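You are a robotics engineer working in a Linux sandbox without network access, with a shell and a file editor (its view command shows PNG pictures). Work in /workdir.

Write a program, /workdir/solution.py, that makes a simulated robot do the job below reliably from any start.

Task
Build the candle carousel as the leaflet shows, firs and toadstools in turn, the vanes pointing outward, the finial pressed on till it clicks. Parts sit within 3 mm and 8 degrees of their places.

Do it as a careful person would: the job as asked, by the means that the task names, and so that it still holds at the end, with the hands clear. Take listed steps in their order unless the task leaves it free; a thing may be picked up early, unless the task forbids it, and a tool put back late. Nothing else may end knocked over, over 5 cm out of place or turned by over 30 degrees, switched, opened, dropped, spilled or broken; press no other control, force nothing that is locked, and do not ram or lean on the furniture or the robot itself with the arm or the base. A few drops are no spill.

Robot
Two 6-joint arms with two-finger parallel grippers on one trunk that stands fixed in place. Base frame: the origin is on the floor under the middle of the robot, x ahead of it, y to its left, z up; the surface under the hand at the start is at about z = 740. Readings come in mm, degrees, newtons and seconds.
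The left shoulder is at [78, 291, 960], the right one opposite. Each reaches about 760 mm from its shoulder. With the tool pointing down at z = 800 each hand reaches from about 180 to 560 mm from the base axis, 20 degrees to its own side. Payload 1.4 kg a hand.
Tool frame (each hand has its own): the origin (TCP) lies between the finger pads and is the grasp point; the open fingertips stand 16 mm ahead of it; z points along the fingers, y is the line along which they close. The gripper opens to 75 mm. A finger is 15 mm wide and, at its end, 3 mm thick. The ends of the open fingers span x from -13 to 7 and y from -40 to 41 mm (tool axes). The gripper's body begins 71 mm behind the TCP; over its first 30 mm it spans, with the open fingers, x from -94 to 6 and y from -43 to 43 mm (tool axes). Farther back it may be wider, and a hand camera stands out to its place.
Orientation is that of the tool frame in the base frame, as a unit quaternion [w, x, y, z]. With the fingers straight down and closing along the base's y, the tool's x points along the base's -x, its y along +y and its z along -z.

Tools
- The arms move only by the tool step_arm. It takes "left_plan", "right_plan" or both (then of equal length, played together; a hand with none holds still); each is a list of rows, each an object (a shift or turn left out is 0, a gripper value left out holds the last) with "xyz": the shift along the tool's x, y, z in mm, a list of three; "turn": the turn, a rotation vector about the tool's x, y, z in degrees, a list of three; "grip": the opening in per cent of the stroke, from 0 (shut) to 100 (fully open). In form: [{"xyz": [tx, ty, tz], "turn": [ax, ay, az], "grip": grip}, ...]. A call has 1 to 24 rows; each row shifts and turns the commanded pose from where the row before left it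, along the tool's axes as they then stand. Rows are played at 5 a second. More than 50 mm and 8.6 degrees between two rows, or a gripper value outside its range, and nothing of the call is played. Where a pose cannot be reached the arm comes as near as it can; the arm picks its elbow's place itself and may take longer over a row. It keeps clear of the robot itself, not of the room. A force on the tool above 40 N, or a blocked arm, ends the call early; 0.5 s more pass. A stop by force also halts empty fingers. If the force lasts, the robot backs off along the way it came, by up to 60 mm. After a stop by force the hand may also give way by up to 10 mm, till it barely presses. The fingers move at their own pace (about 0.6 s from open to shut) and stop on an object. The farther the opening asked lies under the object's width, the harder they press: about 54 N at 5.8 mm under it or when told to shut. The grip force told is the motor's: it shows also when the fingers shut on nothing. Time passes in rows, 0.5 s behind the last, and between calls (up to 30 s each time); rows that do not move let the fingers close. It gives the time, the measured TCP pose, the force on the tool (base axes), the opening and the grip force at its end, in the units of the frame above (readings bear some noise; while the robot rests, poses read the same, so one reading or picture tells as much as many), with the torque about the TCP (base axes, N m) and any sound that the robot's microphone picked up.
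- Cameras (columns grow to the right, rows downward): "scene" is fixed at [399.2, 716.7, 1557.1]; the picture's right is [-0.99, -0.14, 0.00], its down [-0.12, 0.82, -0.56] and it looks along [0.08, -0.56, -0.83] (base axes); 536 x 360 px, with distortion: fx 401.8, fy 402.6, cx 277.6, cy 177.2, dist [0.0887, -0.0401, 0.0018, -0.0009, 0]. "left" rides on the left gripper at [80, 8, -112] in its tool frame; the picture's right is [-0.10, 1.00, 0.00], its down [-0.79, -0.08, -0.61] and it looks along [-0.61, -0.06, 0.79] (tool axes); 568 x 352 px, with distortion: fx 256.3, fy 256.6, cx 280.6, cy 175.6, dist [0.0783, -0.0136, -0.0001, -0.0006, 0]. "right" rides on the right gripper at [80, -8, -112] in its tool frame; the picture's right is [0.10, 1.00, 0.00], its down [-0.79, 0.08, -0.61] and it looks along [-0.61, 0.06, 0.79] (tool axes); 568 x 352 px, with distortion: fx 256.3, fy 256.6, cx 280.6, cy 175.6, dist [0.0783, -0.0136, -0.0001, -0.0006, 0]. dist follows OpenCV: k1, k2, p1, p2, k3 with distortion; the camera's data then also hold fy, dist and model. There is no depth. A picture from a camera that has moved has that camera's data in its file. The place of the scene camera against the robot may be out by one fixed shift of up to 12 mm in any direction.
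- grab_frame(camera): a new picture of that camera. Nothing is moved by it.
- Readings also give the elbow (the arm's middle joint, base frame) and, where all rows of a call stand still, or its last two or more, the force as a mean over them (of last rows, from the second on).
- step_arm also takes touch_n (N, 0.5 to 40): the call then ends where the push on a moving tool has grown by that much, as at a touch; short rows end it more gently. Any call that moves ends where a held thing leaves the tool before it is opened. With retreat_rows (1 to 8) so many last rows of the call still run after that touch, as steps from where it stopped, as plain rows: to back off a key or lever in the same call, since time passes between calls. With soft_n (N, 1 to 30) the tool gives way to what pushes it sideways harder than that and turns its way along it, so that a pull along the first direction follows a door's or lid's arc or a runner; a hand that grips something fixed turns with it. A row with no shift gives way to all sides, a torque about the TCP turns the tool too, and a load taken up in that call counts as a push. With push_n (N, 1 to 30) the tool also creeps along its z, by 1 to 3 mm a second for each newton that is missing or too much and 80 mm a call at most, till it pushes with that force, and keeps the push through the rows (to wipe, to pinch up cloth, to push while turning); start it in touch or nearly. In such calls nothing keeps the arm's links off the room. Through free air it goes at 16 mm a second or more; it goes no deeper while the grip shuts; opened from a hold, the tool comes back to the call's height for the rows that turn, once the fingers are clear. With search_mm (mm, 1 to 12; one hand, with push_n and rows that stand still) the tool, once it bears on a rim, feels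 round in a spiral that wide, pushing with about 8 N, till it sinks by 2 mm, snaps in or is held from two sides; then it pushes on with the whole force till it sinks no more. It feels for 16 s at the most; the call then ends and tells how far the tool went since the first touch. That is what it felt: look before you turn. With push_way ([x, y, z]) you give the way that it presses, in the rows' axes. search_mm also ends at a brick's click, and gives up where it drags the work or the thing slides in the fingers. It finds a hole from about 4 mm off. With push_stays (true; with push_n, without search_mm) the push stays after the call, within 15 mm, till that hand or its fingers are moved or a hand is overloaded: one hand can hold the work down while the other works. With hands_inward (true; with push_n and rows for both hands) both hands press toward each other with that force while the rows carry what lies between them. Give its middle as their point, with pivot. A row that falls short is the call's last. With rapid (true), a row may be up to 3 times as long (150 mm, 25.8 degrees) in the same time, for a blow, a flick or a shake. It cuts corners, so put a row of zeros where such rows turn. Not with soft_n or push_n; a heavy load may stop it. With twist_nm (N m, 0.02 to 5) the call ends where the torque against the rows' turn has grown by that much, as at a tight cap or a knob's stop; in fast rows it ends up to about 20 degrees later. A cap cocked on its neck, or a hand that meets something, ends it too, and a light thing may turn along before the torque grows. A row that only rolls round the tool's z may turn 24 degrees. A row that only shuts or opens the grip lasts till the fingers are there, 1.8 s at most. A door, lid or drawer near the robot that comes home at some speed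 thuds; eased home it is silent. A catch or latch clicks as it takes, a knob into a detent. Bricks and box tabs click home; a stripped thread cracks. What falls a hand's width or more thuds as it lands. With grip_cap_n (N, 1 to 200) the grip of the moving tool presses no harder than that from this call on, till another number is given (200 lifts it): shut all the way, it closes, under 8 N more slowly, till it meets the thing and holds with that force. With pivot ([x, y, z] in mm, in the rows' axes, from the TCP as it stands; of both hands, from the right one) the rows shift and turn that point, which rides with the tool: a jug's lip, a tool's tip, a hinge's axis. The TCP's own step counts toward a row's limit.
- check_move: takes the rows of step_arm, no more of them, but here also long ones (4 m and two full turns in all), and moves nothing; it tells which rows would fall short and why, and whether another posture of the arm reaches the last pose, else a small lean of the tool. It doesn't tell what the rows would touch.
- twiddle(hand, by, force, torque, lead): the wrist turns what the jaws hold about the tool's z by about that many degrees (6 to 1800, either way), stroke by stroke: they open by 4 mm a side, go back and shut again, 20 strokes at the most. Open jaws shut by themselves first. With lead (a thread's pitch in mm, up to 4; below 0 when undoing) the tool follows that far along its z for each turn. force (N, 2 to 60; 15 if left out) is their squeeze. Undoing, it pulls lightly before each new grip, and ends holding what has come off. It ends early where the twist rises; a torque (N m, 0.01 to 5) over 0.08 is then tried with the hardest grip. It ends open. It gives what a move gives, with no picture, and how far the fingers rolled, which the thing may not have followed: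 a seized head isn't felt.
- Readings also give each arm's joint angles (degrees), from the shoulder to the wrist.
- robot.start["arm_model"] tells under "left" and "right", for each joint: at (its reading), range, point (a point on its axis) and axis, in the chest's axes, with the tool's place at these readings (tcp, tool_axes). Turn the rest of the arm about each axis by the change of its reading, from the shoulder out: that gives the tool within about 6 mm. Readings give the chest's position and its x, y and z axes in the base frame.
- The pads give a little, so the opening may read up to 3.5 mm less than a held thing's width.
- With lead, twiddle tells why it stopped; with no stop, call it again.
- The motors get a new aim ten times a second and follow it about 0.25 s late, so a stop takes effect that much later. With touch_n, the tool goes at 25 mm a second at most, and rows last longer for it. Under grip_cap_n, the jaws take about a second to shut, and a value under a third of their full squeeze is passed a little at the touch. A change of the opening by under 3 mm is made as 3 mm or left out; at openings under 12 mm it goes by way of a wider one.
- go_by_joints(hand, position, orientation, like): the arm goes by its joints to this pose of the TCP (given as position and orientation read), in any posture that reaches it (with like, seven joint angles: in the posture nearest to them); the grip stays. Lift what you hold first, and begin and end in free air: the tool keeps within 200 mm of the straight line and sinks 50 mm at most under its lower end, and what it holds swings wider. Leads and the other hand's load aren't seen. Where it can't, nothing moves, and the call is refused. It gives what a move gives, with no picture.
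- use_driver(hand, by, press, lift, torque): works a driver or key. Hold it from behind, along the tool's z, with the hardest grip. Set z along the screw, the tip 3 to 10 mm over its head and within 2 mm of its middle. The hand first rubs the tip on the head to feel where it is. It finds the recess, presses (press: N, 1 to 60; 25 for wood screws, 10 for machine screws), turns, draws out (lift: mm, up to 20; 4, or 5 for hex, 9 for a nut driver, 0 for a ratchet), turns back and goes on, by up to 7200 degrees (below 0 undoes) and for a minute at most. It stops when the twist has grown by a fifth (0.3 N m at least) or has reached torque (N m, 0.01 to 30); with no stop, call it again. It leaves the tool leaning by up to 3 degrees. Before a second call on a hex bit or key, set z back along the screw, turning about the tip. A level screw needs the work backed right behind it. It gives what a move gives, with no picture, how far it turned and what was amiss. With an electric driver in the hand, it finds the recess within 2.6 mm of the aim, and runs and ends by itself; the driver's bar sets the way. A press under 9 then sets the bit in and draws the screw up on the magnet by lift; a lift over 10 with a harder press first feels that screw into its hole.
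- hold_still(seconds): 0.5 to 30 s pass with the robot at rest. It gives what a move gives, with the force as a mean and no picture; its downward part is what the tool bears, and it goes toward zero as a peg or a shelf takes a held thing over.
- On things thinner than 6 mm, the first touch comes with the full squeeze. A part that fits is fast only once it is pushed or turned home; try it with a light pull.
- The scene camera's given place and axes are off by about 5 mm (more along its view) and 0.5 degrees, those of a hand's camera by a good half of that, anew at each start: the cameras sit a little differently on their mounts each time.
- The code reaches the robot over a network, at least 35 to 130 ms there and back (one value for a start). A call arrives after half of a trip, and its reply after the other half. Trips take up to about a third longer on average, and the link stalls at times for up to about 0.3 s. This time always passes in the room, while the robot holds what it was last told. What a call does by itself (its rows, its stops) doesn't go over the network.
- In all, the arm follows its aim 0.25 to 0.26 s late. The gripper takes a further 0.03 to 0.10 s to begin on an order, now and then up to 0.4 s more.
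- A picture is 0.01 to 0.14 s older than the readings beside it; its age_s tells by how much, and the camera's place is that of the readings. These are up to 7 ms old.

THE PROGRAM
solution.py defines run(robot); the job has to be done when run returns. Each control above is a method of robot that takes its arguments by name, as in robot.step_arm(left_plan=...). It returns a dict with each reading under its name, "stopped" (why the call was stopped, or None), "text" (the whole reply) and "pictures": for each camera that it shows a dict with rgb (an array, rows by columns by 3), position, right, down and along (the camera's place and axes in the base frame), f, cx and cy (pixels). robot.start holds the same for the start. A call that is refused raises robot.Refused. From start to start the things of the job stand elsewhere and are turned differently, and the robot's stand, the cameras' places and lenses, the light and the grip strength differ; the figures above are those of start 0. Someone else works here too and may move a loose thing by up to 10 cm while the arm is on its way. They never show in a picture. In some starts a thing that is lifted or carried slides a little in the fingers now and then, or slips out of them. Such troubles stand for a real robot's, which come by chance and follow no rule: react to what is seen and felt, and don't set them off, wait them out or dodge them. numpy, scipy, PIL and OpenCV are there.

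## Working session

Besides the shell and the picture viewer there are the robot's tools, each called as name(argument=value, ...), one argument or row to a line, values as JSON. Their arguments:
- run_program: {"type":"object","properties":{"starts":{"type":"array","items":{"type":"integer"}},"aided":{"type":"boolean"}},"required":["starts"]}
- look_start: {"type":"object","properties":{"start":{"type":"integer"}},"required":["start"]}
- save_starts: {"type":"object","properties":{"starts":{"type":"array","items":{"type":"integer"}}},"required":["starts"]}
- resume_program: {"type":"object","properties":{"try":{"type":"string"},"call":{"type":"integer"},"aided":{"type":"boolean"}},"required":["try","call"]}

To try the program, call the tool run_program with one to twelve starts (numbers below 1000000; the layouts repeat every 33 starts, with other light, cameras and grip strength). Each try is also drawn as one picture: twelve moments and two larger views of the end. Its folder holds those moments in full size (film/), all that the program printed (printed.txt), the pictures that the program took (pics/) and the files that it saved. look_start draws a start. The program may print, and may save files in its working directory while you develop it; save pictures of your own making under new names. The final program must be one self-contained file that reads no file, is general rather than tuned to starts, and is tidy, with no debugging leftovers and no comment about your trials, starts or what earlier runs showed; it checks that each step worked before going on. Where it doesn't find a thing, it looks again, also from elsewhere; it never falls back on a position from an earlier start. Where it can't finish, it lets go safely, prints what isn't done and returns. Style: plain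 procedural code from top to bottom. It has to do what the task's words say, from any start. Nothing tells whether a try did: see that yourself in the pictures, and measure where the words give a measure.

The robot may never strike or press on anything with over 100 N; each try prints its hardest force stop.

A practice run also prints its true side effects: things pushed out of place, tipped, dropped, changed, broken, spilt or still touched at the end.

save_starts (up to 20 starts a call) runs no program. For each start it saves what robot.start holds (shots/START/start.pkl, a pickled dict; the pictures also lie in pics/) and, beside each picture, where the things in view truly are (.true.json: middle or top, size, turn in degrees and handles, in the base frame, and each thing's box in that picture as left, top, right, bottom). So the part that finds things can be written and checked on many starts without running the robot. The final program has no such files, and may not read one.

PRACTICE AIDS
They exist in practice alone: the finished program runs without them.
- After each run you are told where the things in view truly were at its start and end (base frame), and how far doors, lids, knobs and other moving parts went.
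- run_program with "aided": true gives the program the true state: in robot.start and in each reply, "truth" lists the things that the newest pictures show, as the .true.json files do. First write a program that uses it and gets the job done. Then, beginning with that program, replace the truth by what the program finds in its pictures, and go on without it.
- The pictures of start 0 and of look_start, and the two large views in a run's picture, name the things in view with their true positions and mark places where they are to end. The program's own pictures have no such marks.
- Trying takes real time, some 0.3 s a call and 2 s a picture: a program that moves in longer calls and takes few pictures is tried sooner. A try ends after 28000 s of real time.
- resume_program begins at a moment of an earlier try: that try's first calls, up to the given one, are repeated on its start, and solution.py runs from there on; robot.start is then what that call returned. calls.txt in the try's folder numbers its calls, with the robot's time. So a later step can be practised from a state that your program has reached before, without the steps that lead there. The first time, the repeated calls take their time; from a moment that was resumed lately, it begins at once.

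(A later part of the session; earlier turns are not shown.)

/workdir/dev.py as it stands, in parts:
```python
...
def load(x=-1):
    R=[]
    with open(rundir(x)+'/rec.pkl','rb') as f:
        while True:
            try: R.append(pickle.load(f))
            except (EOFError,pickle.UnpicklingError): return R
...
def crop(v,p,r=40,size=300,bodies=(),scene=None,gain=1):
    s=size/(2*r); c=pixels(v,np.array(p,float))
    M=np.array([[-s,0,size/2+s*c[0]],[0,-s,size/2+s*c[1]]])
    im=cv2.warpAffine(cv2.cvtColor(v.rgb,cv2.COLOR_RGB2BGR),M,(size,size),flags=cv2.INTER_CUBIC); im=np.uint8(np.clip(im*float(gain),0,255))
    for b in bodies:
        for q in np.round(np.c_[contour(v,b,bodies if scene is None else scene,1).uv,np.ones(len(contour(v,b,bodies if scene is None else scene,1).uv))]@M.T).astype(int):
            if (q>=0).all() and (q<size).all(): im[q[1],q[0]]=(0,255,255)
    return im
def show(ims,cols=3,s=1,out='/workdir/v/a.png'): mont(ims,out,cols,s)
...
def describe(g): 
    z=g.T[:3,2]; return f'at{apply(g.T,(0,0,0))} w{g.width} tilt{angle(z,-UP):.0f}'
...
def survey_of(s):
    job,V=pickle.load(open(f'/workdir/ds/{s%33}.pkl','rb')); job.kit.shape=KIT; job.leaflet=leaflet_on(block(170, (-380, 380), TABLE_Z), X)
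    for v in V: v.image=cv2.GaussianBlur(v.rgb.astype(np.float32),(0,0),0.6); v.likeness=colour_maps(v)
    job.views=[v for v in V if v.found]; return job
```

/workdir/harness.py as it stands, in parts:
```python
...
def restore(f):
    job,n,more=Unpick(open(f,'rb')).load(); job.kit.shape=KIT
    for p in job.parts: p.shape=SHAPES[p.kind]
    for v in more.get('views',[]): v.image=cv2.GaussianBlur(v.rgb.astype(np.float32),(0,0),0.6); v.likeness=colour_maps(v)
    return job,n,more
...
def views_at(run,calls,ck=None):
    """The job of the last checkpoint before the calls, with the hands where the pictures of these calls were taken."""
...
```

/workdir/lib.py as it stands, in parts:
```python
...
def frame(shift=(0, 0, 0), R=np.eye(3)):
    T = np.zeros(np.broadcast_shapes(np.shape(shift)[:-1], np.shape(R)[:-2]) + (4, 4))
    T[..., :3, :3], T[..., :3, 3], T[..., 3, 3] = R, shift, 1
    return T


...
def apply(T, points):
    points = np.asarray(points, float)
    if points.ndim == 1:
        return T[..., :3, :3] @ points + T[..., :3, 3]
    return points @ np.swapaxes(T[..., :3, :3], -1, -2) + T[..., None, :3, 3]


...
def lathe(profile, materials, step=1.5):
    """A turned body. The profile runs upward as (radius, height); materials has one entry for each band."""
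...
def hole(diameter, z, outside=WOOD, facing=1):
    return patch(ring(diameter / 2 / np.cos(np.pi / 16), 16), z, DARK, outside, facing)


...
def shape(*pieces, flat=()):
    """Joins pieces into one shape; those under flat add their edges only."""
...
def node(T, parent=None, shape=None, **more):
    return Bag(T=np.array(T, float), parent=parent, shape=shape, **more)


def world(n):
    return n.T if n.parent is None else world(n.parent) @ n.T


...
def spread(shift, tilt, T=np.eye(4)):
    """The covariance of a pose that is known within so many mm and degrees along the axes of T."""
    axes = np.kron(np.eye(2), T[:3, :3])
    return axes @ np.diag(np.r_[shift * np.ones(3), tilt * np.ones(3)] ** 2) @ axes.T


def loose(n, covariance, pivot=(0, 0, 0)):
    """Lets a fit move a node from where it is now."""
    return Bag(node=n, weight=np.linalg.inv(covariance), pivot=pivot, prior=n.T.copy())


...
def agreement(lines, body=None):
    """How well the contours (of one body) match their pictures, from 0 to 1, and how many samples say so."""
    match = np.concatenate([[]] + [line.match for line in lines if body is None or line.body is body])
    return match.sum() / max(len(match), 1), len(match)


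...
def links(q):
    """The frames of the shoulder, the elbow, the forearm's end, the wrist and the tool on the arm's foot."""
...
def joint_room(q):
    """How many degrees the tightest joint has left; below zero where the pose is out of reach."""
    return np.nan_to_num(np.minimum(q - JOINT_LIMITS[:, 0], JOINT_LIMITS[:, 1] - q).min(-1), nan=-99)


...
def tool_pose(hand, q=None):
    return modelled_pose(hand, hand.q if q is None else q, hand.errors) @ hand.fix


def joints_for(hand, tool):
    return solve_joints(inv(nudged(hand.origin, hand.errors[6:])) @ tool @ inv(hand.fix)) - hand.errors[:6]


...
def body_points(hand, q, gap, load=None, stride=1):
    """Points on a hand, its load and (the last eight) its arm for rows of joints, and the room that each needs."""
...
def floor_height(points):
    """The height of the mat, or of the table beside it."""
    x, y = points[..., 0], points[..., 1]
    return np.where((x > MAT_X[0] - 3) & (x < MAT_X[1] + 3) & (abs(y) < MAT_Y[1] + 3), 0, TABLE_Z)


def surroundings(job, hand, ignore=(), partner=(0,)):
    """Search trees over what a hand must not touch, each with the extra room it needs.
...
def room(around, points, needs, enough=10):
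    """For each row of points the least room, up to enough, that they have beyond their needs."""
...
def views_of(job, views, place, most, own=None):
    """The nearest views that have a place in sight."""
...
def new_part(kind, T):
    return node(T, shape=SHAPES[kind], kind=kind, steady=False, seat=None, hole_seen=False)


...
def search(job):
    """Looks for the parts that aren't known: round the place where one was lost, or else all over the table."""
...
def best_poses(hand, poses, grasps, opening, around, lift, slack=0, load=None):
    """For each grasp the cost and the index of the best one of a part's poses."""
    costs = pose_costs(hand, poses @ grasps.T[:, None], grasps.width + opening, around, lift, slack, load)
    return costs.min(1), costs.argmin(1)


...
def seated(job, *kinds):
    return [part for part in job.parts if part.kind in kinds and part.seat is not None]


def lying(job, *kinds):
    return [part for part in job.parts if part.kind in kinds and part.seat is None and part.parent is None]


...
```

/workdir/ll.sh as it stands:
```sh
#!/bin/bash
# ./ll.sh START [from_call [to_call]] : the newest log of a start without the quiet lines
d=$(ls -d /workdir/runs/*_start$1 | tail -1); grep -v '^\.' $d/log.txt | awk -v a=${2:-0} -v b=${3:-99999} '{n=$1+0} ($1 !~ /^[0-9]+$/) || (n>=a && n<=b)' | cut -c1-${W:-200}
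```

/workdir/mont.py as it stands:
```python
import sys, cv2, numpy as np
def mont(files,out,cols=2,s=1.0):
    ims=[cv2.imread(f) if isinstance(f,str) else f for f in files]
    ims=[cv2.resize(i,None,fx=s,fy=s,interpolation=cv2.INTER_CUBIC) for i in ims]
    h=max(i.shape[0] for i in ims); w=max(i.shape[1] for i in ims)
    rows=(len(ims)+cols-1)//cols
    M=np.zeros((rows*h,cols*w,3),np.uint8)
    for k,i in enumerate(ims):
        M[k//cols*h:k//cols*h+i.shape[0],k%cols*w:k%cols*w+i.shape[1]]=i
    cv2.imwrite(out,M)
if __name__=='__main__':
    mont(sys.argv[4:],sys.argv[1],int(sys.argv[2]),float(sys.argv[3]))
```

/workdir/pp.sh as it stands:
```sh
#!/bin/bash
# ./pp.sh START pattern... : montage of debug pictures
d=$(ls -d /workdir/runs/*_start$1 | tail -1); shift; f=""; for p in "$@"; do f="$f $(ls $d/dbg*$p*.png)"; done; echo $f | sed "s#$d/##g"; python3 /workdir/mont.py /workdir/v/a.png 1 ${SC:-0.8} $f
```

View /workdir/v/a.png

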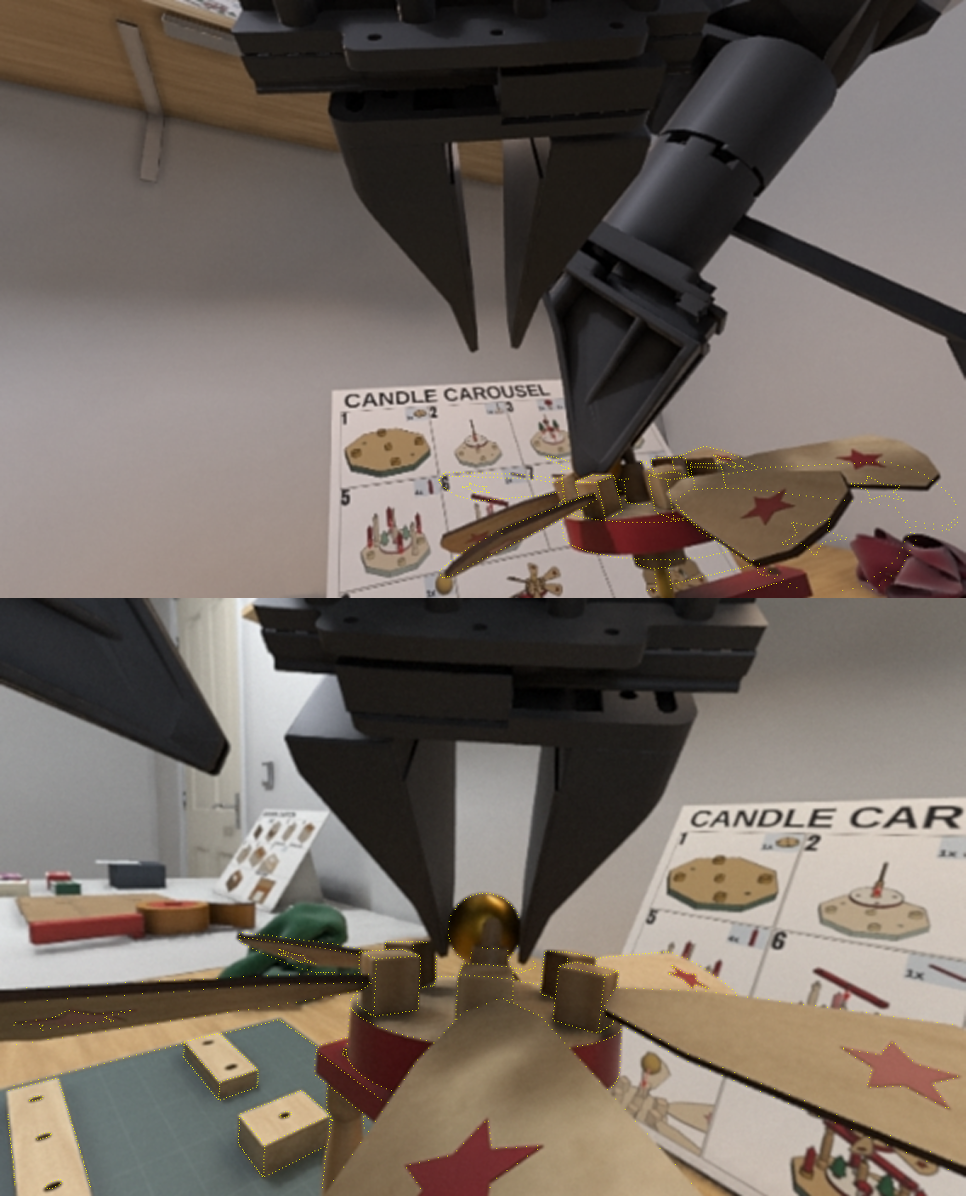

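```bash
cd /workdir; export OMP_NUM_THREADS=1 OPENBLAS_NUM_THREADS=1; cat > t9.py <<'EOF'
from harness import *
def fin(R,B):
    a=np.linspace(-np.arcsin(B/R),np.radians(85),17)
    return shape(lathe(np.c_[R*np.cos(a),B+R*np.sin(a)],GOLD),hole(5.2,0,GOLD,-1))
for s in (0,1,2,4,7,9,27):
    job=survey_of(s); P=[(k,T) for k,T,m in pickle.load(open(f'ds/p{s}.pkl','rb')) if k=='finial'][0][1]; c=apply(P,10.7*UP); out=f'{s} floor {floor_height(c)}:'
    near=views_of(job,job.views,c,8)
    for R in (11,11.5,12,12.5):
        p=new_part('finial',frame(c-9.5*UP)); p.shape=fin(R,9.5)
        L=fit([(v,p) for v in near],[loose(p,spread(2,.01))],[job.kit,p],(3,2,1.2))[0]
        out+=f'  R{R} {agreement(L)[0]:.2f} z{p.T[2,3]+9.5:.1f}'
    print(out)
job,V=views_at('runs/022_start93',[1015,1016],ck='ck0995.pkl')
show([cv2.resize(crop(V[1],apply(world(job.hands[1].held),10*UP),25,500),None,fx=1,fy=1)],1,1)
EOF
python3 t9.py
```

```text
0 floor 0.0:  R11 0.74 z9.5  R11.5 0.60 z9.3  R12 0.39 z9.1  R12.5 0.31 z8.2
1 floor -9.0:  R11 0.69 z1.5  R11.5 0.69 z1.7  R12 0.60 z2.1  R12.5 0.46 z1.9
2 floor 0.0:  R11 0.73 z10.0  R11.5 0.78 z10.0  R12 0.58 z9.9  R12.5 0.32 z9.5
4 floor 0.0:  R11 0.80 z9.8  R11.5 0.70 z9.6  R12 0.48 z9.6  R12.5 0.28 z8.4
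7 floor 0.0:  R11 0.69 z9.8  R11.5 0.50 z9.9  R12 0.32 z9.3  R12.5 0.24 z6.8
9 floor 0.0:  R11 0.82 z9.7  R11.5 0.68 z9.4  R12 0.43 z8.8  R12.5 0.31 z7.0
27 floor 0.0:  R11 0.76 z9.6  R11.5 0.78 z9.7  R12 0.63 z9.6  R12.5 0.43 z9.5
```

View /workdir/v/a.png

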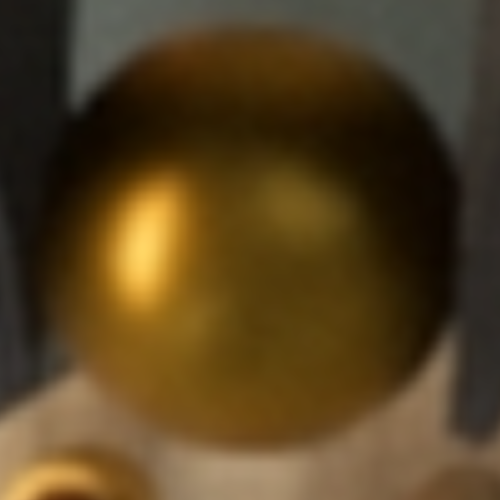

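```bash
cd /workdir; SC=0.55 ./pp.sh 93 1002_hole 1009_hole; cp v/a.png v/b.png; SC=0.55 ./pp.sh 66 _hole >/dev/null; cp v/a.png v/c.png; SC=0.55 ./pp.sh 95 _hole > /dev/null; python3 -c "
import cv2,numpy as np
I=[cv2.imread(f'v/{k}.png') for k in 'bca']; I=[i[:,i.shape[1]*3//4:] for i in I]; h=I[0].shape[1]
T=[i[k:k+h] for i in I for k in range(0,i.shape[0],h)][:12]
T+= [T[0]*0]*(-len(T)%6)
cv2.imwrite('v/a.png',np.vstack([np.hstack(T[k:k+6]) for k in range(0,len(T),6)]))"; ./ll.sh 66 | grep -A70 "fetch \['finial" | grep -v "hold fin" | head -50
```

```text
dbg1002_hole.png dbg1009_hole.png
 1046 fetch ['finial'] ('finial', 'left', 5, 0, 'at[-3.03 -0.53 19.16] w22 tilt20', ([-152., -266., 10.]), 0)
 1051 before finial 0.8 48 True [0. 0.8 0.7 -0.1 -0. -0. ]
 1054 reached finial 1 [0.1 -0.3 -1.6]
 1057 -- 1213s cpu236 344MB 19 seated
 1059 hole 0.96 117.0 58.0
 1064 hole 0.0 60.0 59.0
 1065 hole 1.72 118.0 54.0
 1065 deliver finial left inf None
 1071 SETBACK the finial cannot be set from this grasp
 1071 -- 1240s cpu245 344MB 19 seated
 1082 -- 1250s cpu248 344MB 19 seated
 1082 fetch ['finial'] ('finial', 'right', 8, 0, 'at[-0.78 -4.43 18.49] w22 tilt30', ([-112., -317., 10.]), 0)
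 1085 before finial 0.69 46 True [-0.7 -0.7 0.6 -0. 0. -0.1]
 1091 reached finial 0.8 [0.3 -0. 0.2]
 1094 -- 1261s cpu250 344MB 19 seated
 1096 hole 1.03 122.0 58.0
 1101 hole 0.0 61.0 59.0
 1102 hole 1.32 113.0 53.0
 1107 hole 0.0 37.0 13.0
 1108 hole 0.0 98.0 23.0
 1114 hole 2.12 7.0 29.0
 1114 deliver finial right 1.2 None
 1120 spin hub 0.0 [0.49 0.49 0.49 0.5 ] 0.49
 1143 line_up [-2.3 2. 5.1] [-0.2 1.9 -1.1] [1.5 -0.9 1.2] [1.7 0.3 -2. ] [-1.4 -1.7 3.2] [0.1 -1.9 0.7] [-0.7 -1. 0.4]
 1146 entry [-0.5 -0.8 2.2] [1.7 2.8 3. ]
 1149 entry [-0.4 -0.9 2.2] [1.1 -0.5 1.1]
 1167 line_up [2.9 5.5 1.9] [0.7 -0.5 -0.9] [-1.4 1.6 -0.9] [0.5 -0.9 -0.6] [0. -0.5 1.5]
 1170 entry [4. 0.9 -3.9] [2.3 2.8 -0.1]
 1173 pushed [6. 2. -0.7 1.4 -0.5 0.8] [1.1 1.1 1. ] False
 1176 pushed [6.6 1.6 -1.9 4.1 -2.4 2.8] [1.3 1.5 2.2] False
 1179 pushed [7.2 1.2 -2.8 4.6 -4.1 4.4] [0.9 0.1 1.3] False
 1182 pushed [7.9 1.1 -3.9 6.5 -6. 5.1] [-0.5 -1.2 2. ] False
 1185 pushed [8.2 1.2 -4.6 7.1 -7.3 5.1] [-2.9 -2.9 2.2] False
 1188 pushed [8.6 1.4 -5.3 7.8 -9.2 4.8] [1.2 0.4 5.3] False
 1191 pushed [8.8 1.7 -5.8 8.3 -10.3 4.9] [-0.8 -1. 4.8] False
 1192 SETBACK the finial does not go home
 1192 -- 1396s cpu263 344MB 19 seated
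 1193 deliver finial right 1.9 None
 1198 spin hub -178.5 [0.44 0.44 0.45 0.49] 0.44
 1199 SETBACK the right hand cannot reach its goal
 1199 -- 1404s cpu265 344MB 19 seated
 1200 deliver finial right 2.5 None
 1229 line_up [-3.6 1.2 4.6] [3.4 -0.5 -3. ] [-2.9 0.8 0.1] [0.7 0.1 3.4] [0.5 1.3 0. ] [-0.9 0.2 -0. ] [-0.9 -0.9 0.8]
 1232 entry [-0. -0.3 2. ] [2.6 1.5 3. ]
 1235 entry [1.5 1.9 0.7] [0.4 0.7 0.4]
 1259 line_up [-3.4 -2. 5.3] [0.1 -1.2 0.3] [-0.1 1.7 0.5] [-0.6 1.2 2.5] [0.5 1. -0. ] [2.4 2.1 -0.1] [0.7 -1.9 -0.2]
 1262 entry [0.7 -1.9 1.8] [2.2 1.6 2.5]
 1265 entry [-0.5 1. -2.6] [1. 1.3 0.5]
 1268 pushed [6. 5.2 -1.3 0.6 -1.9 -1.3] [0.2 -1.7 0.4] False
 1271 pushed [6.2 6.2 -2.7 2.2 -4.7 -3.6] [0.1 -1. 1.3] False
```

View /workdir/v/a.png

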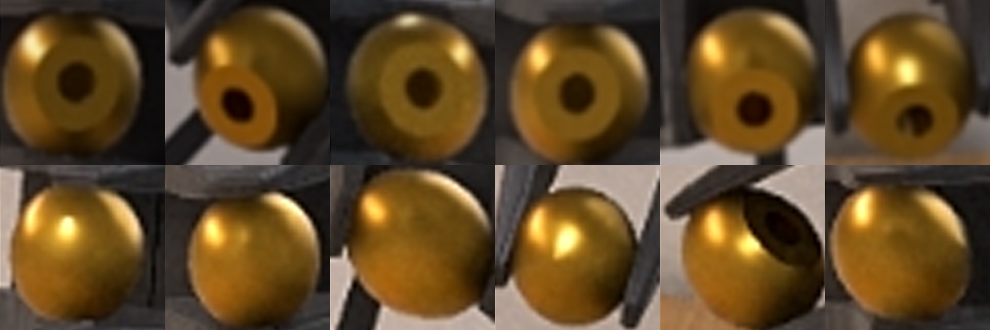

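```bash
cd /workdir; ./ll.sh 71 | grep -v "hold \|before\|reached" | tail -52 | head -32; echo; ./ll.sh 95 | grep -B12 -A1 "SETBACK row 1" | head -30
```

```text
 435 line_up [-5.7 2.2 6.2] [-1.1 -0.3 -0.1] [-0. -0.3 0. ]
 438 entry [0.7 -0.6 -1.3] [-1.5 0.2 3. ]
 441 entry [0.4 0.3 -11.4] [-0.6 0.5 -0.1]
 444 pushed [1. -0.2 0.1 -0.3 -0.5 0. ] [-4. 2. 3.8] False
 449 left pillar 0.75 274 [0.1 0.2 0.1 0.2 0.1 -0. ] []
 449 -- 521s cpu92 343MB 6 seated
 449 fetch ['pillar'] ('pillar', 'left', 3, 0, 'at[-1.53 0. 63.29] w15.1 tilt50', ([37., 297., 61.]), 0)
 465 -- 535s cpu95 343MB 6 seated
 466 deliver pillar left 1.9 None
 470 find_held [(0.44), (0.53), (0.56), (0.57)] [0.5 0.1 -0.1 2.5 -1.1 1.9]
 470 find_held [(0.5), (0.53), (0.45)] [-0.6 -0.1 0.6 -0.3 1.2 -0.1]
 472 SETBACK row 3 steps farther than a row can; nothing moved
 472 -- 544s cpu98 343MB 6 seated
 473 deliver pillar left 9.1 None
 478 find_held [(0.47), (0.53), (0.45)] [0.5 -0.1 -0.1 -5.6 -1.3 -4.9]
 480 SETBACK row 3 steps farther than a row can; nothing moved
 480 -- 552s cpu99 343MB 6 seated
 481 deliver pillar left 16.2 None
 486 find_held [(0.53), (0.53), (0.39), (0.54)] [-0.1 -0.1 0.4 -0.3 -1. -0.3]
 486 find_held [(0.52), (0.52), (0.32), (0.53)] [-0.1 -0. 0.1 -0.5 0.2 -0.4]
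 487 SETBACK row 3 steps farther than a row can; nothing moved
 487 -- 561s cpu100 343MB 6 seated
 488 deliver pillar left 18.0 None
 498 SETBACK row 3 steps farther than a row can; nothing moved
 498 -- 571s cpu102 343MB 6 seated
 499 deliver pillar left 31.7 None
 504 find_held [(0.52), (0.52), (0.51), (0.52)] [0.3 -0. 0.1 -0.2 -0.7 -0.1]
 504 find_held [(0.51), (0.53), (0.51), (0.52)] [0. 0. -0.1 -0.1 -0. -0.1]
 505 SETBACK row 3 steps farther than a row can; nothing moved
 505 -- 578s cpu104 343MB 6 seated
 506 deliver pillar left 36.4 None
 511 find_held [(0.59), (0.61), (0.43), (0.54)] [0.3 -0. 0. -0.4 -1.3 -0.4]

 318 hold fir [(0.56), (0.56)] 184 19.2 [0.1 0. -0. 0. 0. -0. ]
 321 hold fir [(0.61), (0.53)] 186 19.2 [-0.1 -0. 0. -0. 0.1 0. ]
 324 hold fir [(0.58), (0.57)] 186 19.2 [0.1 -0. -0.1 0. 0. -0. ]
 327 hold fir [(0.56), (0.53)] 186 19.2 [-0. 0. -0. -0. 0.3 0.1]
 330 hold fir [(0.59), (0.54)] 188 19.2 [-0. 0. 0. 0. 0.1 -0.1]
 330 line_up [-0.9 -0.9 3.5] [0.5 0.7 0.3] [-0.2 1.5 0.1] [-1.6 -0.8 -0.4] [-1.1 0.5 0.1] [-1.3 1.1 -0.9] [-1.6 1. 0.7]
 333 hold fir [(0.57), (0.48)] 170 19.2 [-0.1 -0. 0.2 0. -0.1 -0. ]
 333 entry [-0.7 0.2 -3.4] [1. 0.5 1.1]
 336 hold fir [(0.6), (0.55)] 189 19.2 [0. 0. -0.1 -0. 0.4 0. ]
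 336 pushed [0.2 -6.7 7.9 -1.6 -0.6 -11.1] [1. -1.6 8.5] False
 339 pushed [4.3 -11.2 12.4 -2.8 -2. -11.1] [-0.2 1.9 8. ] False
 342 pushed [6.7 -14.2 13. -3. -2.4 -11.2] [-0.5 -0.1 10.2] False
 343 SETBACK row 1 steps farther than a row can; nothing moved
 343 -- 462s cpu97 480MB 4 seated
```

```bash
cd /workdir; export OMP_NUM_THREADS=1 OPENBLAS_NUM_THREADS=1; ./ll.sh 81 | grep -v "hold \|line_up\|entry\|pushed\|find_held" | grep -B8 -A8 "not where" | cut -c1-170; ./ll.sh 93 | grep -B8 -A6 "not where" | cut -c1-170;  ./ll.sh 95 | grep -B3 -A4 "not where" | cut -c1-170; ./pp.sh 81 gone; cp v/a.png v/b.png;  ./pp.sh 93 gone; cp v/a.png v/c.png; ./pp.sh 95 gone; python3 mont.py v/a.png 2 1 v/b.png v/c.png v/a.png
```

```text
 728 deliver vane right inf (33, 'at[1.74 -0. 32.35] w11.6 tilt10')
 747 reached vane 0.6 [0. -0.1 -0.6]
 757 -- 902s cpu192 487MB 15 seated
 758 deliver vane left 3.6 None
 777 left vane 0.65 349 [-0.3 -0.6 0.8 -0.6 2.9 -0.2] [([0.66, -0.67, 137.98, -3.28, -1.96, 161.16])]
 777 -- 924s cpu195 487MB 16 seated
 777 fetch ['vane'] ('vane', 'right', 40, 1, 'at[55.74 -11.58 14.7 ] w2.0 tilt115', ([-189., -409., 6.]), 106)
 782 before vane 0.36 110 True [-0.2 -0.2 -0. 0.2 -0.3 0.7]
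 782 SETBACK the vane is not where it was
 782 -- 931s cpu198 487MB 16 seated
 787 text ["right hand out of reach, approached as far as the arm can: row 5 (row 5: the arm would meet the robot's body; short by 6.0 mm and 5.0 degrees)"]
 787 STOP right None ["right hand out of reach, approached as far as the arm can: row 5 (row 5: the arm would meet the robot's body; short by 6.0 mm and 5.0 degrees)"]
 789 text ["right hand out of reach, approached as far as the arm can: row 3 (row 3: the arm would meet the robot's body; short by 6.0 mm and 5.0 degrees)"]
 789 STOP right None ["right hand out of reach, approached as far as the arm can: row 3 (row 3: the arm would meet the robot's body; short by 6.0 mm and 5.0 degrees)"]
 791 text ["right hand out of reach, approached as far as the arm can: row 1 (row 1: the arm would meet the robot's body; short by 4.0 mm and 3.0 degrees)"]
 791 STOP right None ["right hand out of reach, approached as far as the arm can: row 1 (row 1: the arm would meet the robot's body; short by 4.0 mm and 3.0 degrees)"]
 793 text ["right hand out of reach, approached as far as the arm can: row 2 (row 2: the arm would meet the robot's body; short by 8.0 mm and 4.0 degrees)"]
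 181 entry [-0.1 0.3 -3.7] [-0.5 1.2 0.8]
 184 find_held [(0.63), (0.37), (0.33), (0.49)] [0.2 0.1 -0.3 0.4 -0. 0.1]
 184 pushed [-0. 0. 0.9 -0.3 4.9 3.4] [-3.4 0.5 4.7] False
 189 left toadstool 0.74 99 [-0.5 0.4 0.3 0.6 0.8 3.3] [([0.39, 0.12, 7.95, 0.49, -1.42, 15.29])]
 189 -- 281s cpu67 470MB 3 seated
 189 fetch ['fir'] ('fir', 'left', 5, 0, 'at[0. 0. 29.] w24.4 tilt0', ([86., 387., 27.]), 0)
 195 before fir 0.21 94 True [-2.5 1.2 -0.7 2.3 1.3 -0. ]
 195 weak pillar 0.14 155
 195 SETBACK the fir is not where it was
 195 -- 294s cpu73 470MB 3 seated
 203 -- 301s cpu74 470MB 3 seated
 203 fetch ['fir'] ('fir', 'left', 5, 0, 'at[0. -0. 29.] w24.4 tilt0', ([85., 387., 27.]), 0)
 206 before fir 0.53 99 True [-0.9 0.1 0.5 0.3 0.2 -0. ]
 218 reached fir 0 [0.2 -0.5 -1.1]
 221 hold fir [(0.68)] 103 22.8 [2. -0.7 -0.2 -9.3 -0.4 -0. ]
 1057 -- 1212s cpu227 480MB 15 seated
 1057 fetch ['vane'] ('vane', 'right', 16, 0, 'at[56.5 -4.06 28.77] w36.0 tilt38', ([3., -320., 15.]), 0)
 1062 before vane 0.28 202 True [0.3 -2. -0.8 -1.5 -1.5 -1.4]
 1062 SETBACK the vane is not where it was
 1062 -- 1220s cpu230 480MB 15 seated
 1071 -- 1227s cpu232 480MB 15 seated
 1071 fetch ['vane'] ('vane', 'right', 19, 0, 'at[3.42 -0. 31.9 ] w11.6 tilt20', ([3., -321., 14.]), 0)
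 1075 before vane 0.82 172 True [-0.4 0.6 0.1 2.3 0.1 1.2]
dbg0782_gone.png
dbg0195_gone.png
dbg1062_gone.png
```

View /workdir/v/a.png

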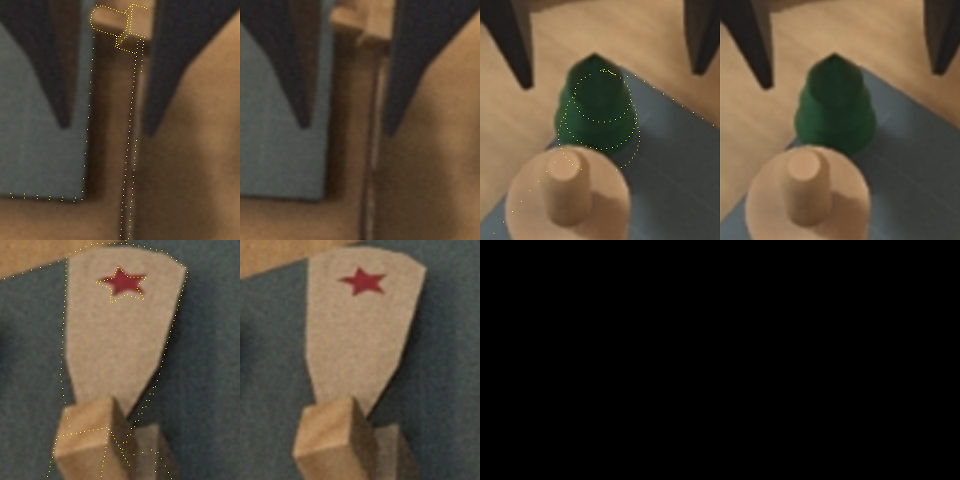

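```bash
cd /workdir; export OMP_NUM_THREADS=1 OPENBLAS_NUM_THREADS=1; grep -h "out of reach\|stopped" runs/022*/texts.txt | cut -c1-40,100-330 | head -12; cat > t10.py <<'EOF'
from harness import *
job,n,more=restore('runs/022_start81/ck0782.pkl'); h=job.hands[1]; print(h.q.round(),h.aim.round(),job.last_seen,job.stand.T[:3,3]); 
import glob
f=sorted(glob.glob('runs/022_start81/ck*.pkl')); f=[x for x in f if int(x[-8:-4])>782][0]; job,n,more=restore(f); h=job.hands[1]; print(f,h.q.round(),(h.foot@links(h.q)[-1])[:3,3].round())
for run in ('69','81'):
    job,n,more=restore(sorted(glob.glob(f'runs/022_start{run}/ck*.pkl'))[-1]); part=lying(job,'vane')[0]; G=GRASPS['vane']; print(run,part.T.round(2),job.feet[[0,-1]],job.leaflet.query(apply(part.T,part.shape.skin))[0].min())
    for h in job.hands:
        tools=part.T@G.T; ok=joint_room(joints_for(h,tools))>0
        ar=surroundings(job,h,[part],partner=()); q=joints_for(h,tools[ok]); 
        sp=room(ar,*body_points(h,q,G.width[ok]+OPENING)) if ok.any() else []
        print(h.name,ok.sum(),[(describe(Bag(T=T,width=w)),s.round(1)) for T,w,s in sorted(zip(G.T[ok],G.width[ok],sp),key=lambda r:-r[2])[:5]])
EOF
python3 t10.py | sed 's/np.float64//g'; grep -n "787\|786" runs/022_start81/texts.txt | cut -c1-100 | head -3; ls runs/022_start81/pics | head -3
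```

```text
20 step_arm ('left_plan', 11) 32.1 75.0 each, approached as far as the arm can: row 4 (row 4: the arm would meet the robot's body; short by 13.0 mm and 1.0 degrees)"]
20 step_arm ('left_plan', 12) 30.2 75.1 each, approached as far as the arm can: row 1 (row 1: the arm would meet the robot's body; short by 4.0 mm and 1.0 degrees)"]
22 step_arm ('left_plan', 10) 32.0 75.1 f reach, approached as far as the arm can: row 2 (row 2: the arm would meet the robot's body; short by 5.0 mm and 1.0 degrees)"]
787 step_arm ('right_plan', 11) 1465.0 2ut of reach, approached as far as the arm can: row 5 (row 5: the arm would meet the robot's body; short by 6.0 mm and 5.0 degrees)"]
789 step_arm ('right_plan', 10) 1467.0 2ut of reach, approached as far as the arm can: row 3 (row 3: the arm would meet the robot's body; short by 6.0 mm and 5.0 degrees)"]
791 step_arm ('right_plan', 4) 1468.6 20of reach, approached as far as the arm can: row 1 (row 1: the arm would meet the robot's body; short by 4.0 mm and 3.0 degrees)"]
793 step_arm ('right_plan', 7) 1470.3 20of reach, approached as far as the arm can: row 2 (row 2: the arm would meet the robot's body; short by 8.0 mm and 4.0 degrees)"]
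161 step_arm ('right_plan', 24) 337.5 23f reach, approached as far as the arm can: row 3 (row 3: the arm would meet the robot's body; short by 6.0 mm and 1.0 degrees)"]
1531 step_arm ('right_plan', 24) 2879.6 out of reach, approached as far as the arm can: row 8 (row 8: the arm would meet the other arm; short by 12.0 mm and 1.0 degrees)']
1533 step_arm ('right_plan', 24) 2881.5  out of reach, approached as far as the arm can: row 2 (row 2: the arm would meet the other arm; short by 8.0 mm and 1.0 degrees)']
1535 step_arm ('right_plan', 24) 2883.4  out of reach, approached as far as the arm can: row 2 (row 2: the arm would meet the other arm; short by 8.0 mm and 1.0 degrees)']
1537 step_arm ('right_plan', 24) 2885.2 ut of reach, approached as far as the arm can: row 2 (row 2: the arm would meet the other arm; short by 8.0 mm and 1.0 degrees)']
[-4. 23. 36. 51. -8.  2.] [-4. 24. 34. 51. -9.  3.] [-189.07 -409.51    6.1 ] [-436.95  -64.6  -747.2 ]
runs/022_start81/ck0798.pkl [  8. -16.  35.  74. -13.  94.] [ 247. -268.  947.]
69 [[   0.75    0.32    0.58   68.46]
 [  -0.59    0.72    0.38 -132.29]
 [  -0.29   -0.62    0.73    0.97]
 [   0.      0.      0.      1.  ]] [[ 261. -280.   -9.]
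 [ 234.  130.   -9.]] 111.06748289595942
left 29 [('at[20.81 -6.98 16.87] w2.0 tilt106', (-18.3)), ('at[23.87 -4.65 17.96] w2.0 tilt106', (-19.9)), ('at[55.07 -1.7  23.77] w36.0 tilt63', (-19.9)), ('at[52.47 -2.34 25.13] w36.0 tilt63', (-21.3)), ('at[42.41 -8.14 16.32] w2.0 tilt102', (-21.8))]
right 75 [('at[20.81 -6.98 16.87] w2.0 tilt106', (-18.3)), ('at[23.87 -4.65 17.96] w2.0 tilt106', (-19.9)), ('at[ 25.9  -10.2   15.35] w2.0 tilt114', (-20.7)), ('at[42.41 -8.14 16.32] w2.0 tilt102', (-21.8)), ('at[27.26 -6.8  16.95] w2.0 tilt114', (-22.1))]
81 [[   0.8    -0.56   -0.21   99.38]
 [   0.54    0.51    0.67 -186.17]
 [  -0.27   -0.65    0.71    0.57]
 [   0.      0.      0.      1.  ]] [[ 279. -250.   -9.]
 [ 216.  130.   -9.]] 100.52086183607051
left 20 [('at[-6.43  0.   30.16] w11.6 tilt40', (-2.0)), ('at[-9.4   0.   25.92] w11.6 tilt70', (-3.2)), ('at[-8.66  0.   27.5 ] w11.6 tilt60', (-6.4)), ('at[-5.    0.   31.16] w11.6 tilt30', (-7.5)), ('at[-7.66  0.   28.93] w11.6 tilt50', (-10.6))]
right 28 [('at[-9.4   0.   25.92] w11.6 tilt70', (-3.2)), ('at[54.93 -3.59 27.77] w36.0 tilt46', (-5.8)), ('at[-8.66  0.   27.5 ] w11.6 tilt60', (-6.4)), ('at[53.57 -3.01 26.55] w36.0 tilt54', (-6.7)), ('at[52.47 -2.34 25.13] w36.0 tilt63', (-7.6))]
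409:787 step_arm ('right_plan', 11) 1465.0 20.9 16.9 [0.9, -1.1, 0.4] [-0.5, -2.1, -0.4] ["right han
000_left.json
000_left.png
000_right.json
```

```bash
cd /workdir; export OMP_NUM_THREADS=1 OPENBLAS_NUM_THREADS=1; cat > t10.py <<'EOF'
from harness import *
for run in ('69','81'):
    job,n,more=restore(sorted(glob.glob(f'runs/022_start{run}/ck*.pkl'))[-1]); part=lying(job,'vane')[0]; G=GRASPS['vane']
    for name,ign in (('all',[]),('novanes',seated(job,'vane')),('none',job.parts)):
      for h in job.hands[1:]:
        tools=part.T@G.T; ok=joint_room(joints_for(h,tools))>0
        ar=surroundings(job,h,[part,*ign],partner=()); q=joints_for(h,tools[ok]); P,N=body_points(h,q,G.width[ok]+OPENING)
        sp=room(ar,P,N); fl=room([],P,N); c=best_poses(h,part.T[None],G,OPENING,ar,35)[0]
        print(run,name,h.name,ok.sum(),np.isfinite(c).sum(),[(describe(Bag(T=T,width=w)),s.round(1),f.round(1)) for T,w,s,f in sorted(zip(G.T[ok],G.width[ok],sp,fl),key=lambda r:-r[2])[:4]])
EOF
python3 t10.py | sed 's/np.float64//g'; ls runs/022_start69/film | tail -3; python3 -c "
import cv2,glob
I=[cv2.imread(sorted(glob.glob(f'runs/022_start{s}/film/*'))[-1]) for s in (69,81)]; print(I[0].shape)
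cv2.imwrite('v/a.png',cv2.resize(cv2.hconcat(I),None,fx=1200/I[0].shape[1]/2,fy=1200/I[0].shape[1]/2))"
```

```text
69 all right 75 0 [('at[20.81 -6.98 16.87] w2.0 tilt106', (-18.3), (-18.3)), ('at[23.87 -4.65 17.96] w2.0 tilt106', (-19.9), (-19.9)), ('at[ 25.9  -10.2   15.35] w2.0 tilt114', (-20.7), (-20.7)), ('at[42.41 -8.14 16.32] w2.0 tilt102', (-21.8), (-21.8))]
69 novanes right 75 0 [('at[20.81 -6.98 16.87] w2.0 tilt106', (-18.3), (-18.3)), ('at[23.87 -4.65 17.96] w2.0 tilt106', (-19.9), (-19.9)), ('at[ 25.9  -10.2   15.35] w2.0 tilt114', (-20.7), (-20.7)), ('at[42.41 -8.14 16.32] w2.0 tilt102', (-21.8), (-21.8))]
69 none right 75 0 [('at[20.81 -6.98 16.87] w2.0 tilt106', (-18.3), (-18.3)), ('at[23.87 -4.65 17.96] w2.0 tilt106', (-19.9), (-19.9)), ('at[ 25.9  -10.2   15.35] w2.0 tilt114', (-20.7), (-20.7)), ('at[42.41 -8.14 16.32] w2.0 tilt102', (-21.8), (-21.8))]
81 all right 28 0 [('at[-9.4   0.   25.92] w11.6 tilt70', (-3.2), (0.3)), ('at[54.93 -3.59 27.77] w36.0 tilt46', (-5.8), (-5.8)), ('at[-8.66  0.   27.5 ] w11.6 tilt60', (-6.4), (2.2)), ('at[53.57 -3.01 26.55] w36.0 tilt54', (-6.7), (-6.7))]
81 novanes right 28 0 [('at[-9.4   0.   25.92] w11.6 tilt70', (-3.2), (0.3)), ('at[-7.66  0.   28.93] w11.6 tilt50', (-4.1), (2.8)), ('at[54.93 -3.59 27.77] w36.0 tilt46', (-5.8), (-5.8)), ('at[-8.66  0.   27.5 ] w11.6 tilt60', (-6.4), (2.2))]
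81 none right 28 0 [('at[-8.66  0.   27.5 ] w11.6 tilt60', (-1.3), (2.2)), ('at[-6.43  0.   30.16] w11.6 tilt40', (-1.4), (3.5)), ('at[-3.42  0.   31.9 ] w11.6 tilt20', (-1.4), (4.9)), ('at[-7.66  0.   28.93] w11.6 tilt50', (-1.4), (2.8))]
09_1371s.png
10_1696s.png
11_2016s.png
(400, 640, 3)
```

View /workdir/v/a.png

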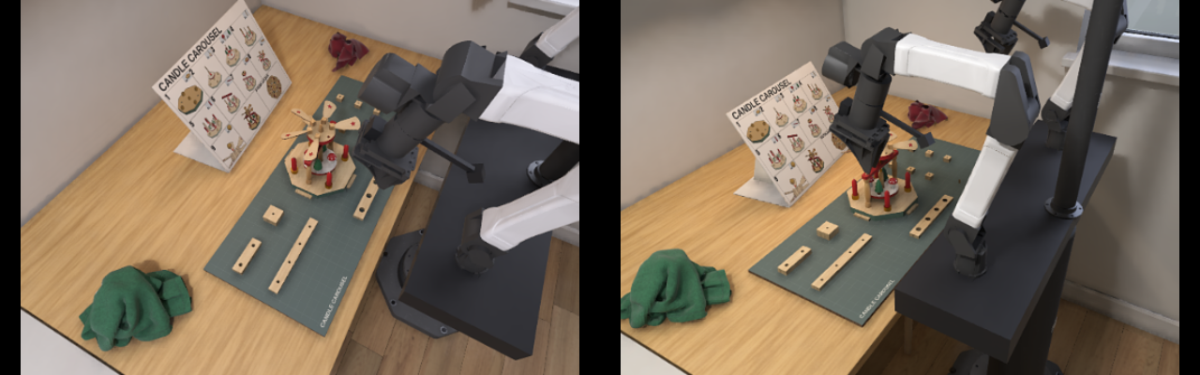

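```bash
cd /workdir; export OMP_NUM_THREADS=1 OPENBLAS_NUM_THREADS=1; mkdir -p bg; cp lib.py dev.py td.py tp.py mont.py bg/; ln -sfn /workdir/ds bg/ds; cd bg; (python3 td.py $(seq 0 2 32) > td0.txt 2>&1; python3 tp.py $(seq 0 2 32) > tp0.txt 2>&1) & (python3 td.py $(seq 1 2 32) > td1.txt 2>&1;  python3 tp.py $(seq 1 2 32) > tp1.txt 2>&1) & sleep 45; cat /workdir/bg/td?.txt | cut -c1-200
```

```text
0: 27s tries 36 missing [] low  leaf [[219.0, -180.0], [288.0, 150.0]] false [(0.39, 'fir')]
2: 11s tries 18 missing [] [beam [-123.  411.    0.] d[9.  0.2 0.5] tilt 25/33] low  leaf [[273.0, -310.0], [234.0, 100.0]] false [(0.3, 'toadstool')]
1: 11s tries 14 missing [] low  leaf [[252.0, -350.0], [156.0, 230.0]] false []
3: 13s tries 17 missing [] low  leaf [[258.0, -280.0], [237.0, 130.0]] false [(0.28, 'vane')]
```

```bash
cd /workdir; export OMP_NUM_THREADS=1 OPENBLAS_NUM_THREADS=1; sed -n '/^78[3-9] /p;/^79[0-8] /p' runs/022_start81/texts.txt | cut -c1-60; cat > t11.py <<'EOF'
from harness import *
job,n,more=restore('runs/022_start81/ck0782.pkl')
def play(job,hand,path):
    path=np.array(path); hand.q=hand.aim=path[-1]; hand.tool=node(tool_pose(hand)); print(hand.name,len(path))
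    if len(path)==11:
        for q in path[[2,3,4,5,-1]]:
            P,N=body_points(hand,q[None],hand.gap); B=apply(inv(job.stand.T),P[0]); k=np.argmin(B[:-8,0])
            print('  ',q.round(),'tcp',(hand.foot@links(q)[-1])[:3,3].round(),'rearmost',B[k].round(),'room',room(surroundings(job,hand),P,N,40).round())
    return True
lib.play=play; lib.look=lambda job,hand:Bag(found=False)
search(job)
EOF
python3 t11.py; python3 - <<'EOF'
import pickle,numpy as np
s=pickle.load(open('/workdir/shots/0/start.pkl','rb')); print(s['arm_model']['right'] if 'arm_model' in s else s.keys())
EOF
```

```text
783 step_arm ('right_plan', 16) 1460.1 20.9 16.9 [0.8, -1.0,
785 step_arm ('right_plan', 11) 1463.1 20.9 16.9 [1.0, -1.0,
787 step_arm ('right_plan', 11) 1465.0 20.9 16.9 [0.9, -1.1,
788 go_by_joints 1465.8 20.9 16.9 [2.0, -0.3, 0.7] [-0.7, -0
789 step_arm ('right_plan', 10) 1467.0 20.9 16.9 [1.5, -0.4,
790 go_by_joints 1467.8 20.9 16.9 [0.3, -0.1, 0.8] [-1.9, 0.
791 step_arm ('right_plan', 4) 1468.6 20.9 16.9 [0.3, -0.8, 
792 go_by_joints 1469.3 20.9 16.9 [0.2, -0.4, 0.3] [0.0, -0.
793 step_arm ('right_plan', 7) 1470.3 20.9 16.9 [0.9, -0.6, 
794 go_by_joints 1471.1 20.9 16.9 [1.3, 0.0, 0.3] [-0.4, 0.0
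795 step_arm ('right_plan', 7) 1473.0 20.9 16.9 [0.7, 0.6, 1
797 step_arm ('right_plan', 11) 1476.0 20.9 16.9 [1.1, -1.0,
right 16
right 11
   [-32. -22.  39.  73.  12. -81.] tcp [ 198. -394.  946.] rearmost [ 102. -474. 1054.] room [40.]
   [-31. -24.  40.  73.  12. -74.] tcp [ 193. -388.  946.] rearmost [  91. -458. 1056.] room [40.]
   [-29. -26.  41.  72.  11. -67.] tcp [ 188. -381.  946.] rearmost [  80. -439. 1057.] room [40.]
   [-28. -28.  42.  71.  10. -59.] tcp [ 183. -374.  946.] rearmost [  70. -419. 1057.] room [40.]
   [-23. -35.  46.  69.   8. -33.] tcp [ 173. -350.  944.] rearmost [  43. -390. 1048.] room [40.]
right 11
   [-19. -35.  46.  69.   5. -20.] tcp [ 173. -340.  944.] rearmost [  43. -360. 1051.] room [40.]
   [-16. -35.  46.  69.   3. -11.] tcp [ 174. -333.  944.] rearmost [  44. -340. 1053.] room [40.]
   [-13. -35.  46.  69.   1.  -2.] tcp [ 175. -325.  944.] rearmost [  47. -317. 1054.] room [40.]
   [ -9. -35.  46.  69.  -1.   8.] tcp [ 178. -317.  944.] rearmost [  52. -294. 1054.] room [40.]
   [  2. -34.  46.  69.  -8.  39.] tcp [ 190. -293.  944.] rearmost [  78. -225. 1048.] room [40.]
right 11
   [  3. -31.  44.  70.  -9.  49.] tcp [ 199. -287.  945.] rearmost [  98. -222. 1061.] room [40.]
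   [  4. -29.  43.  70. -10.  55.] tcp [ 205. -283.  946.] rearmost [ 111. -209. 1063.] room [40.]
   [  5. -27.  41.  71. -11.  63.] tcp [ 212. -279.  947.] rearmost [ 128. -196. 1064.] room [40.]
   [  6. -24.  40.  71. -11.  71.] tcp [ 220. -275.  947.] rearmost [ 146. -183. 1064.] room [40.]
   [  9. -17.  36.  73. -14.  95.] tcp [ 247. -267.  944.] rearmost [ 192. -247. 1036.] room [40.]
{'at': [33.79, 20.32, 0.0, 82.82, 76.95, 90.47, 33.56], 'range': [[-148.0, 173.0], [-88.0, 118.0], [0.0, 0.0], [2.0, 175.0], [-88.0, 88.0], [2.0, 178.0], [-118.0, 118.0]], 'point': [[60.0, -300.0, -40.9], [76.6, -288.9, 0.0], [76.6, -288.9, 0.0], [152.8, -237.9, 247.6], [362.4, -97.6, 250.3], [395.2, -75.7, 176.3], [362.4, -97.9, 141.0]], 'axis': [[0.0, 0.0, 1.0], [-0.5562, 0.831, 0.0], [0.0, 0.0, 0.0], [-0.5562, 0.831, 0.0], [-0.5562, 0.831, 0.0], [-0.831, -0.5562, 0.0014], [0.0034, -0.0076, -1.0]], 'slides': [False, False, False, False, False, False, False], 'tcp': [318.9, -99.1, 9.9], 'tool_axes': [[-1.0, -0.0041, -0.0033], [-0.004, 1.0, -0.0076], [0.0034, -0.0076, -1.0]]}
```

```bash
cd /workdir; ./ll.sh 95 | grep -A200 "fetch \['finial" | grep -v "hold fin\|^ [0-9]* --\|before\|reached" | cut -c1-130| head -48; cat bg/td?.txt | cut -c1-200 | grep -v "missing \[\] low  leaf"
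```

```text
 1314 fetch ['finial'] ('finial', 'right', 5, 0, 'at[3.45 -2.89 18.49] w22 tilt30', ([6., -445., 2.]), 0)
 1330 hole 1.8 118.0 45.0
 1330 deliver finial right inf None
 1335 SETBACK the finial cannot be set from this grasp
 1343 fetch ['finial'] ('finial', 'right', 6, 0, 'at[1.54 4.23 18.49] w22 tilt30', ([33., -336., 11.]), 0)
 1360 hole 1.51 147.0 50.0
 1360 deliver finial right inf None
 1365 SETBACK the finial cannot be set from this grasp
 1373 fetch ['finial'] ('finial', 'right', 6, 0, 'at[0.78 -4.43 18.49] w22 tilt30', ([-64., -340., 11.]), 0)
 1387 hole 1.19 106.0 55.0
 1392 hole 0.0 60.0 49.0
 1393 hole 1.81 108.0 54.0
 1393 deliver finial right inf None
 1397 text ['the right forearm leant on something, up to 8 N']
 1398 text ['the right forearm leant on something, up to 8 N']
 1399 text ['the right forearm leant on something, up to 7 N']
 1399 SETBACK the finial cannot be set from this grasp
 1408 fetch ['finial'] ('finial', 'right', 6, 0, 'at[-4.43 -0.78 18.49] w22 tilt30', ([-178., -158., 11.]), 0)
 1423 hole 1.0 118.0 59.0
 1428 find_held [(0.48), (0.2)] [-0.2 -0.5 -0. -0.6 1.8 0.3]
 1428 hole 0.0 56.0 51.0
 1429 hole 1.42 116.0 53.0
 1435 hole 0.0 68.0 39.0
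 1436 hole 0.9 59.0 58.0
 1442 hole 1.3 58.0 59.0
 1443 hole 1.48 133.0 55.0
 1449 hole 1.24 141.0 47.0
 1450 hole 1.72 122.0 58.0
 1450 deliver finial right inf None
 1456 SETBACK the finial cannot be set from this grasp
 1465 fetch ['finial'] ('finial', 'right', 7, 0, 'at[-2.89 3.45 18.49] w22 tilt30', ([-192., -326., 11.]), 0)
 1479 hole 1.36 107.0 54.0
 1484 hole 0.0 46.0 41.0
 1485 hole 1.63 119.0 55.0
 1485 deliver finial right inf None
 1491 SETBACK the finial cannot be set from this grasp
 1501 fetch ['finial'] ('finial', 'right', 7, 0, 'at[-4.23 1.54 18.49] w22 tilt30', ([-128., 171., 10.]), 0)
 1517 hole 1.17 110.0 56.0
 1522 find_held [(0.51), (0.2)] [0.2 -0.1 -0.7 -0.5 3.7 -0.1]
 1522 hole 0.0 47.0 53.0
 1523 hole 1.51 113.0 58.0
 1523 deliver finial right inf None
 1530 SETBACK the finial cannot be set from this grasp
 1531 text ['right hand out of reach, approached as far as the arm can: row 8 (row 8: the arm would meet the other arm; short by 1
 1531 STOP right None ['right hand out of reach, approached as far as the arm can: row 8 (row 8: the arm would meet the other arm;
 1532 SETBACK the right hand did not get to its goal
 1533 text ['right hand out of reach, approached as far as the arm can: row 2 (row 2: the arm would meet the other arm; short by 8
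 1533 STOP right None ['right hand out of reach, approached as far as the arm can: row 2 (row 2: the arm would meet the other arm;
2: 11s tries 18 missing [] [beam [-123.  411.    0.] d[9.  0.2 0.5] tilt 25/33] low  leaf [[273.0, -310.0], [234.0, 100.0]] false [(0.3, 'toadstool')]
```

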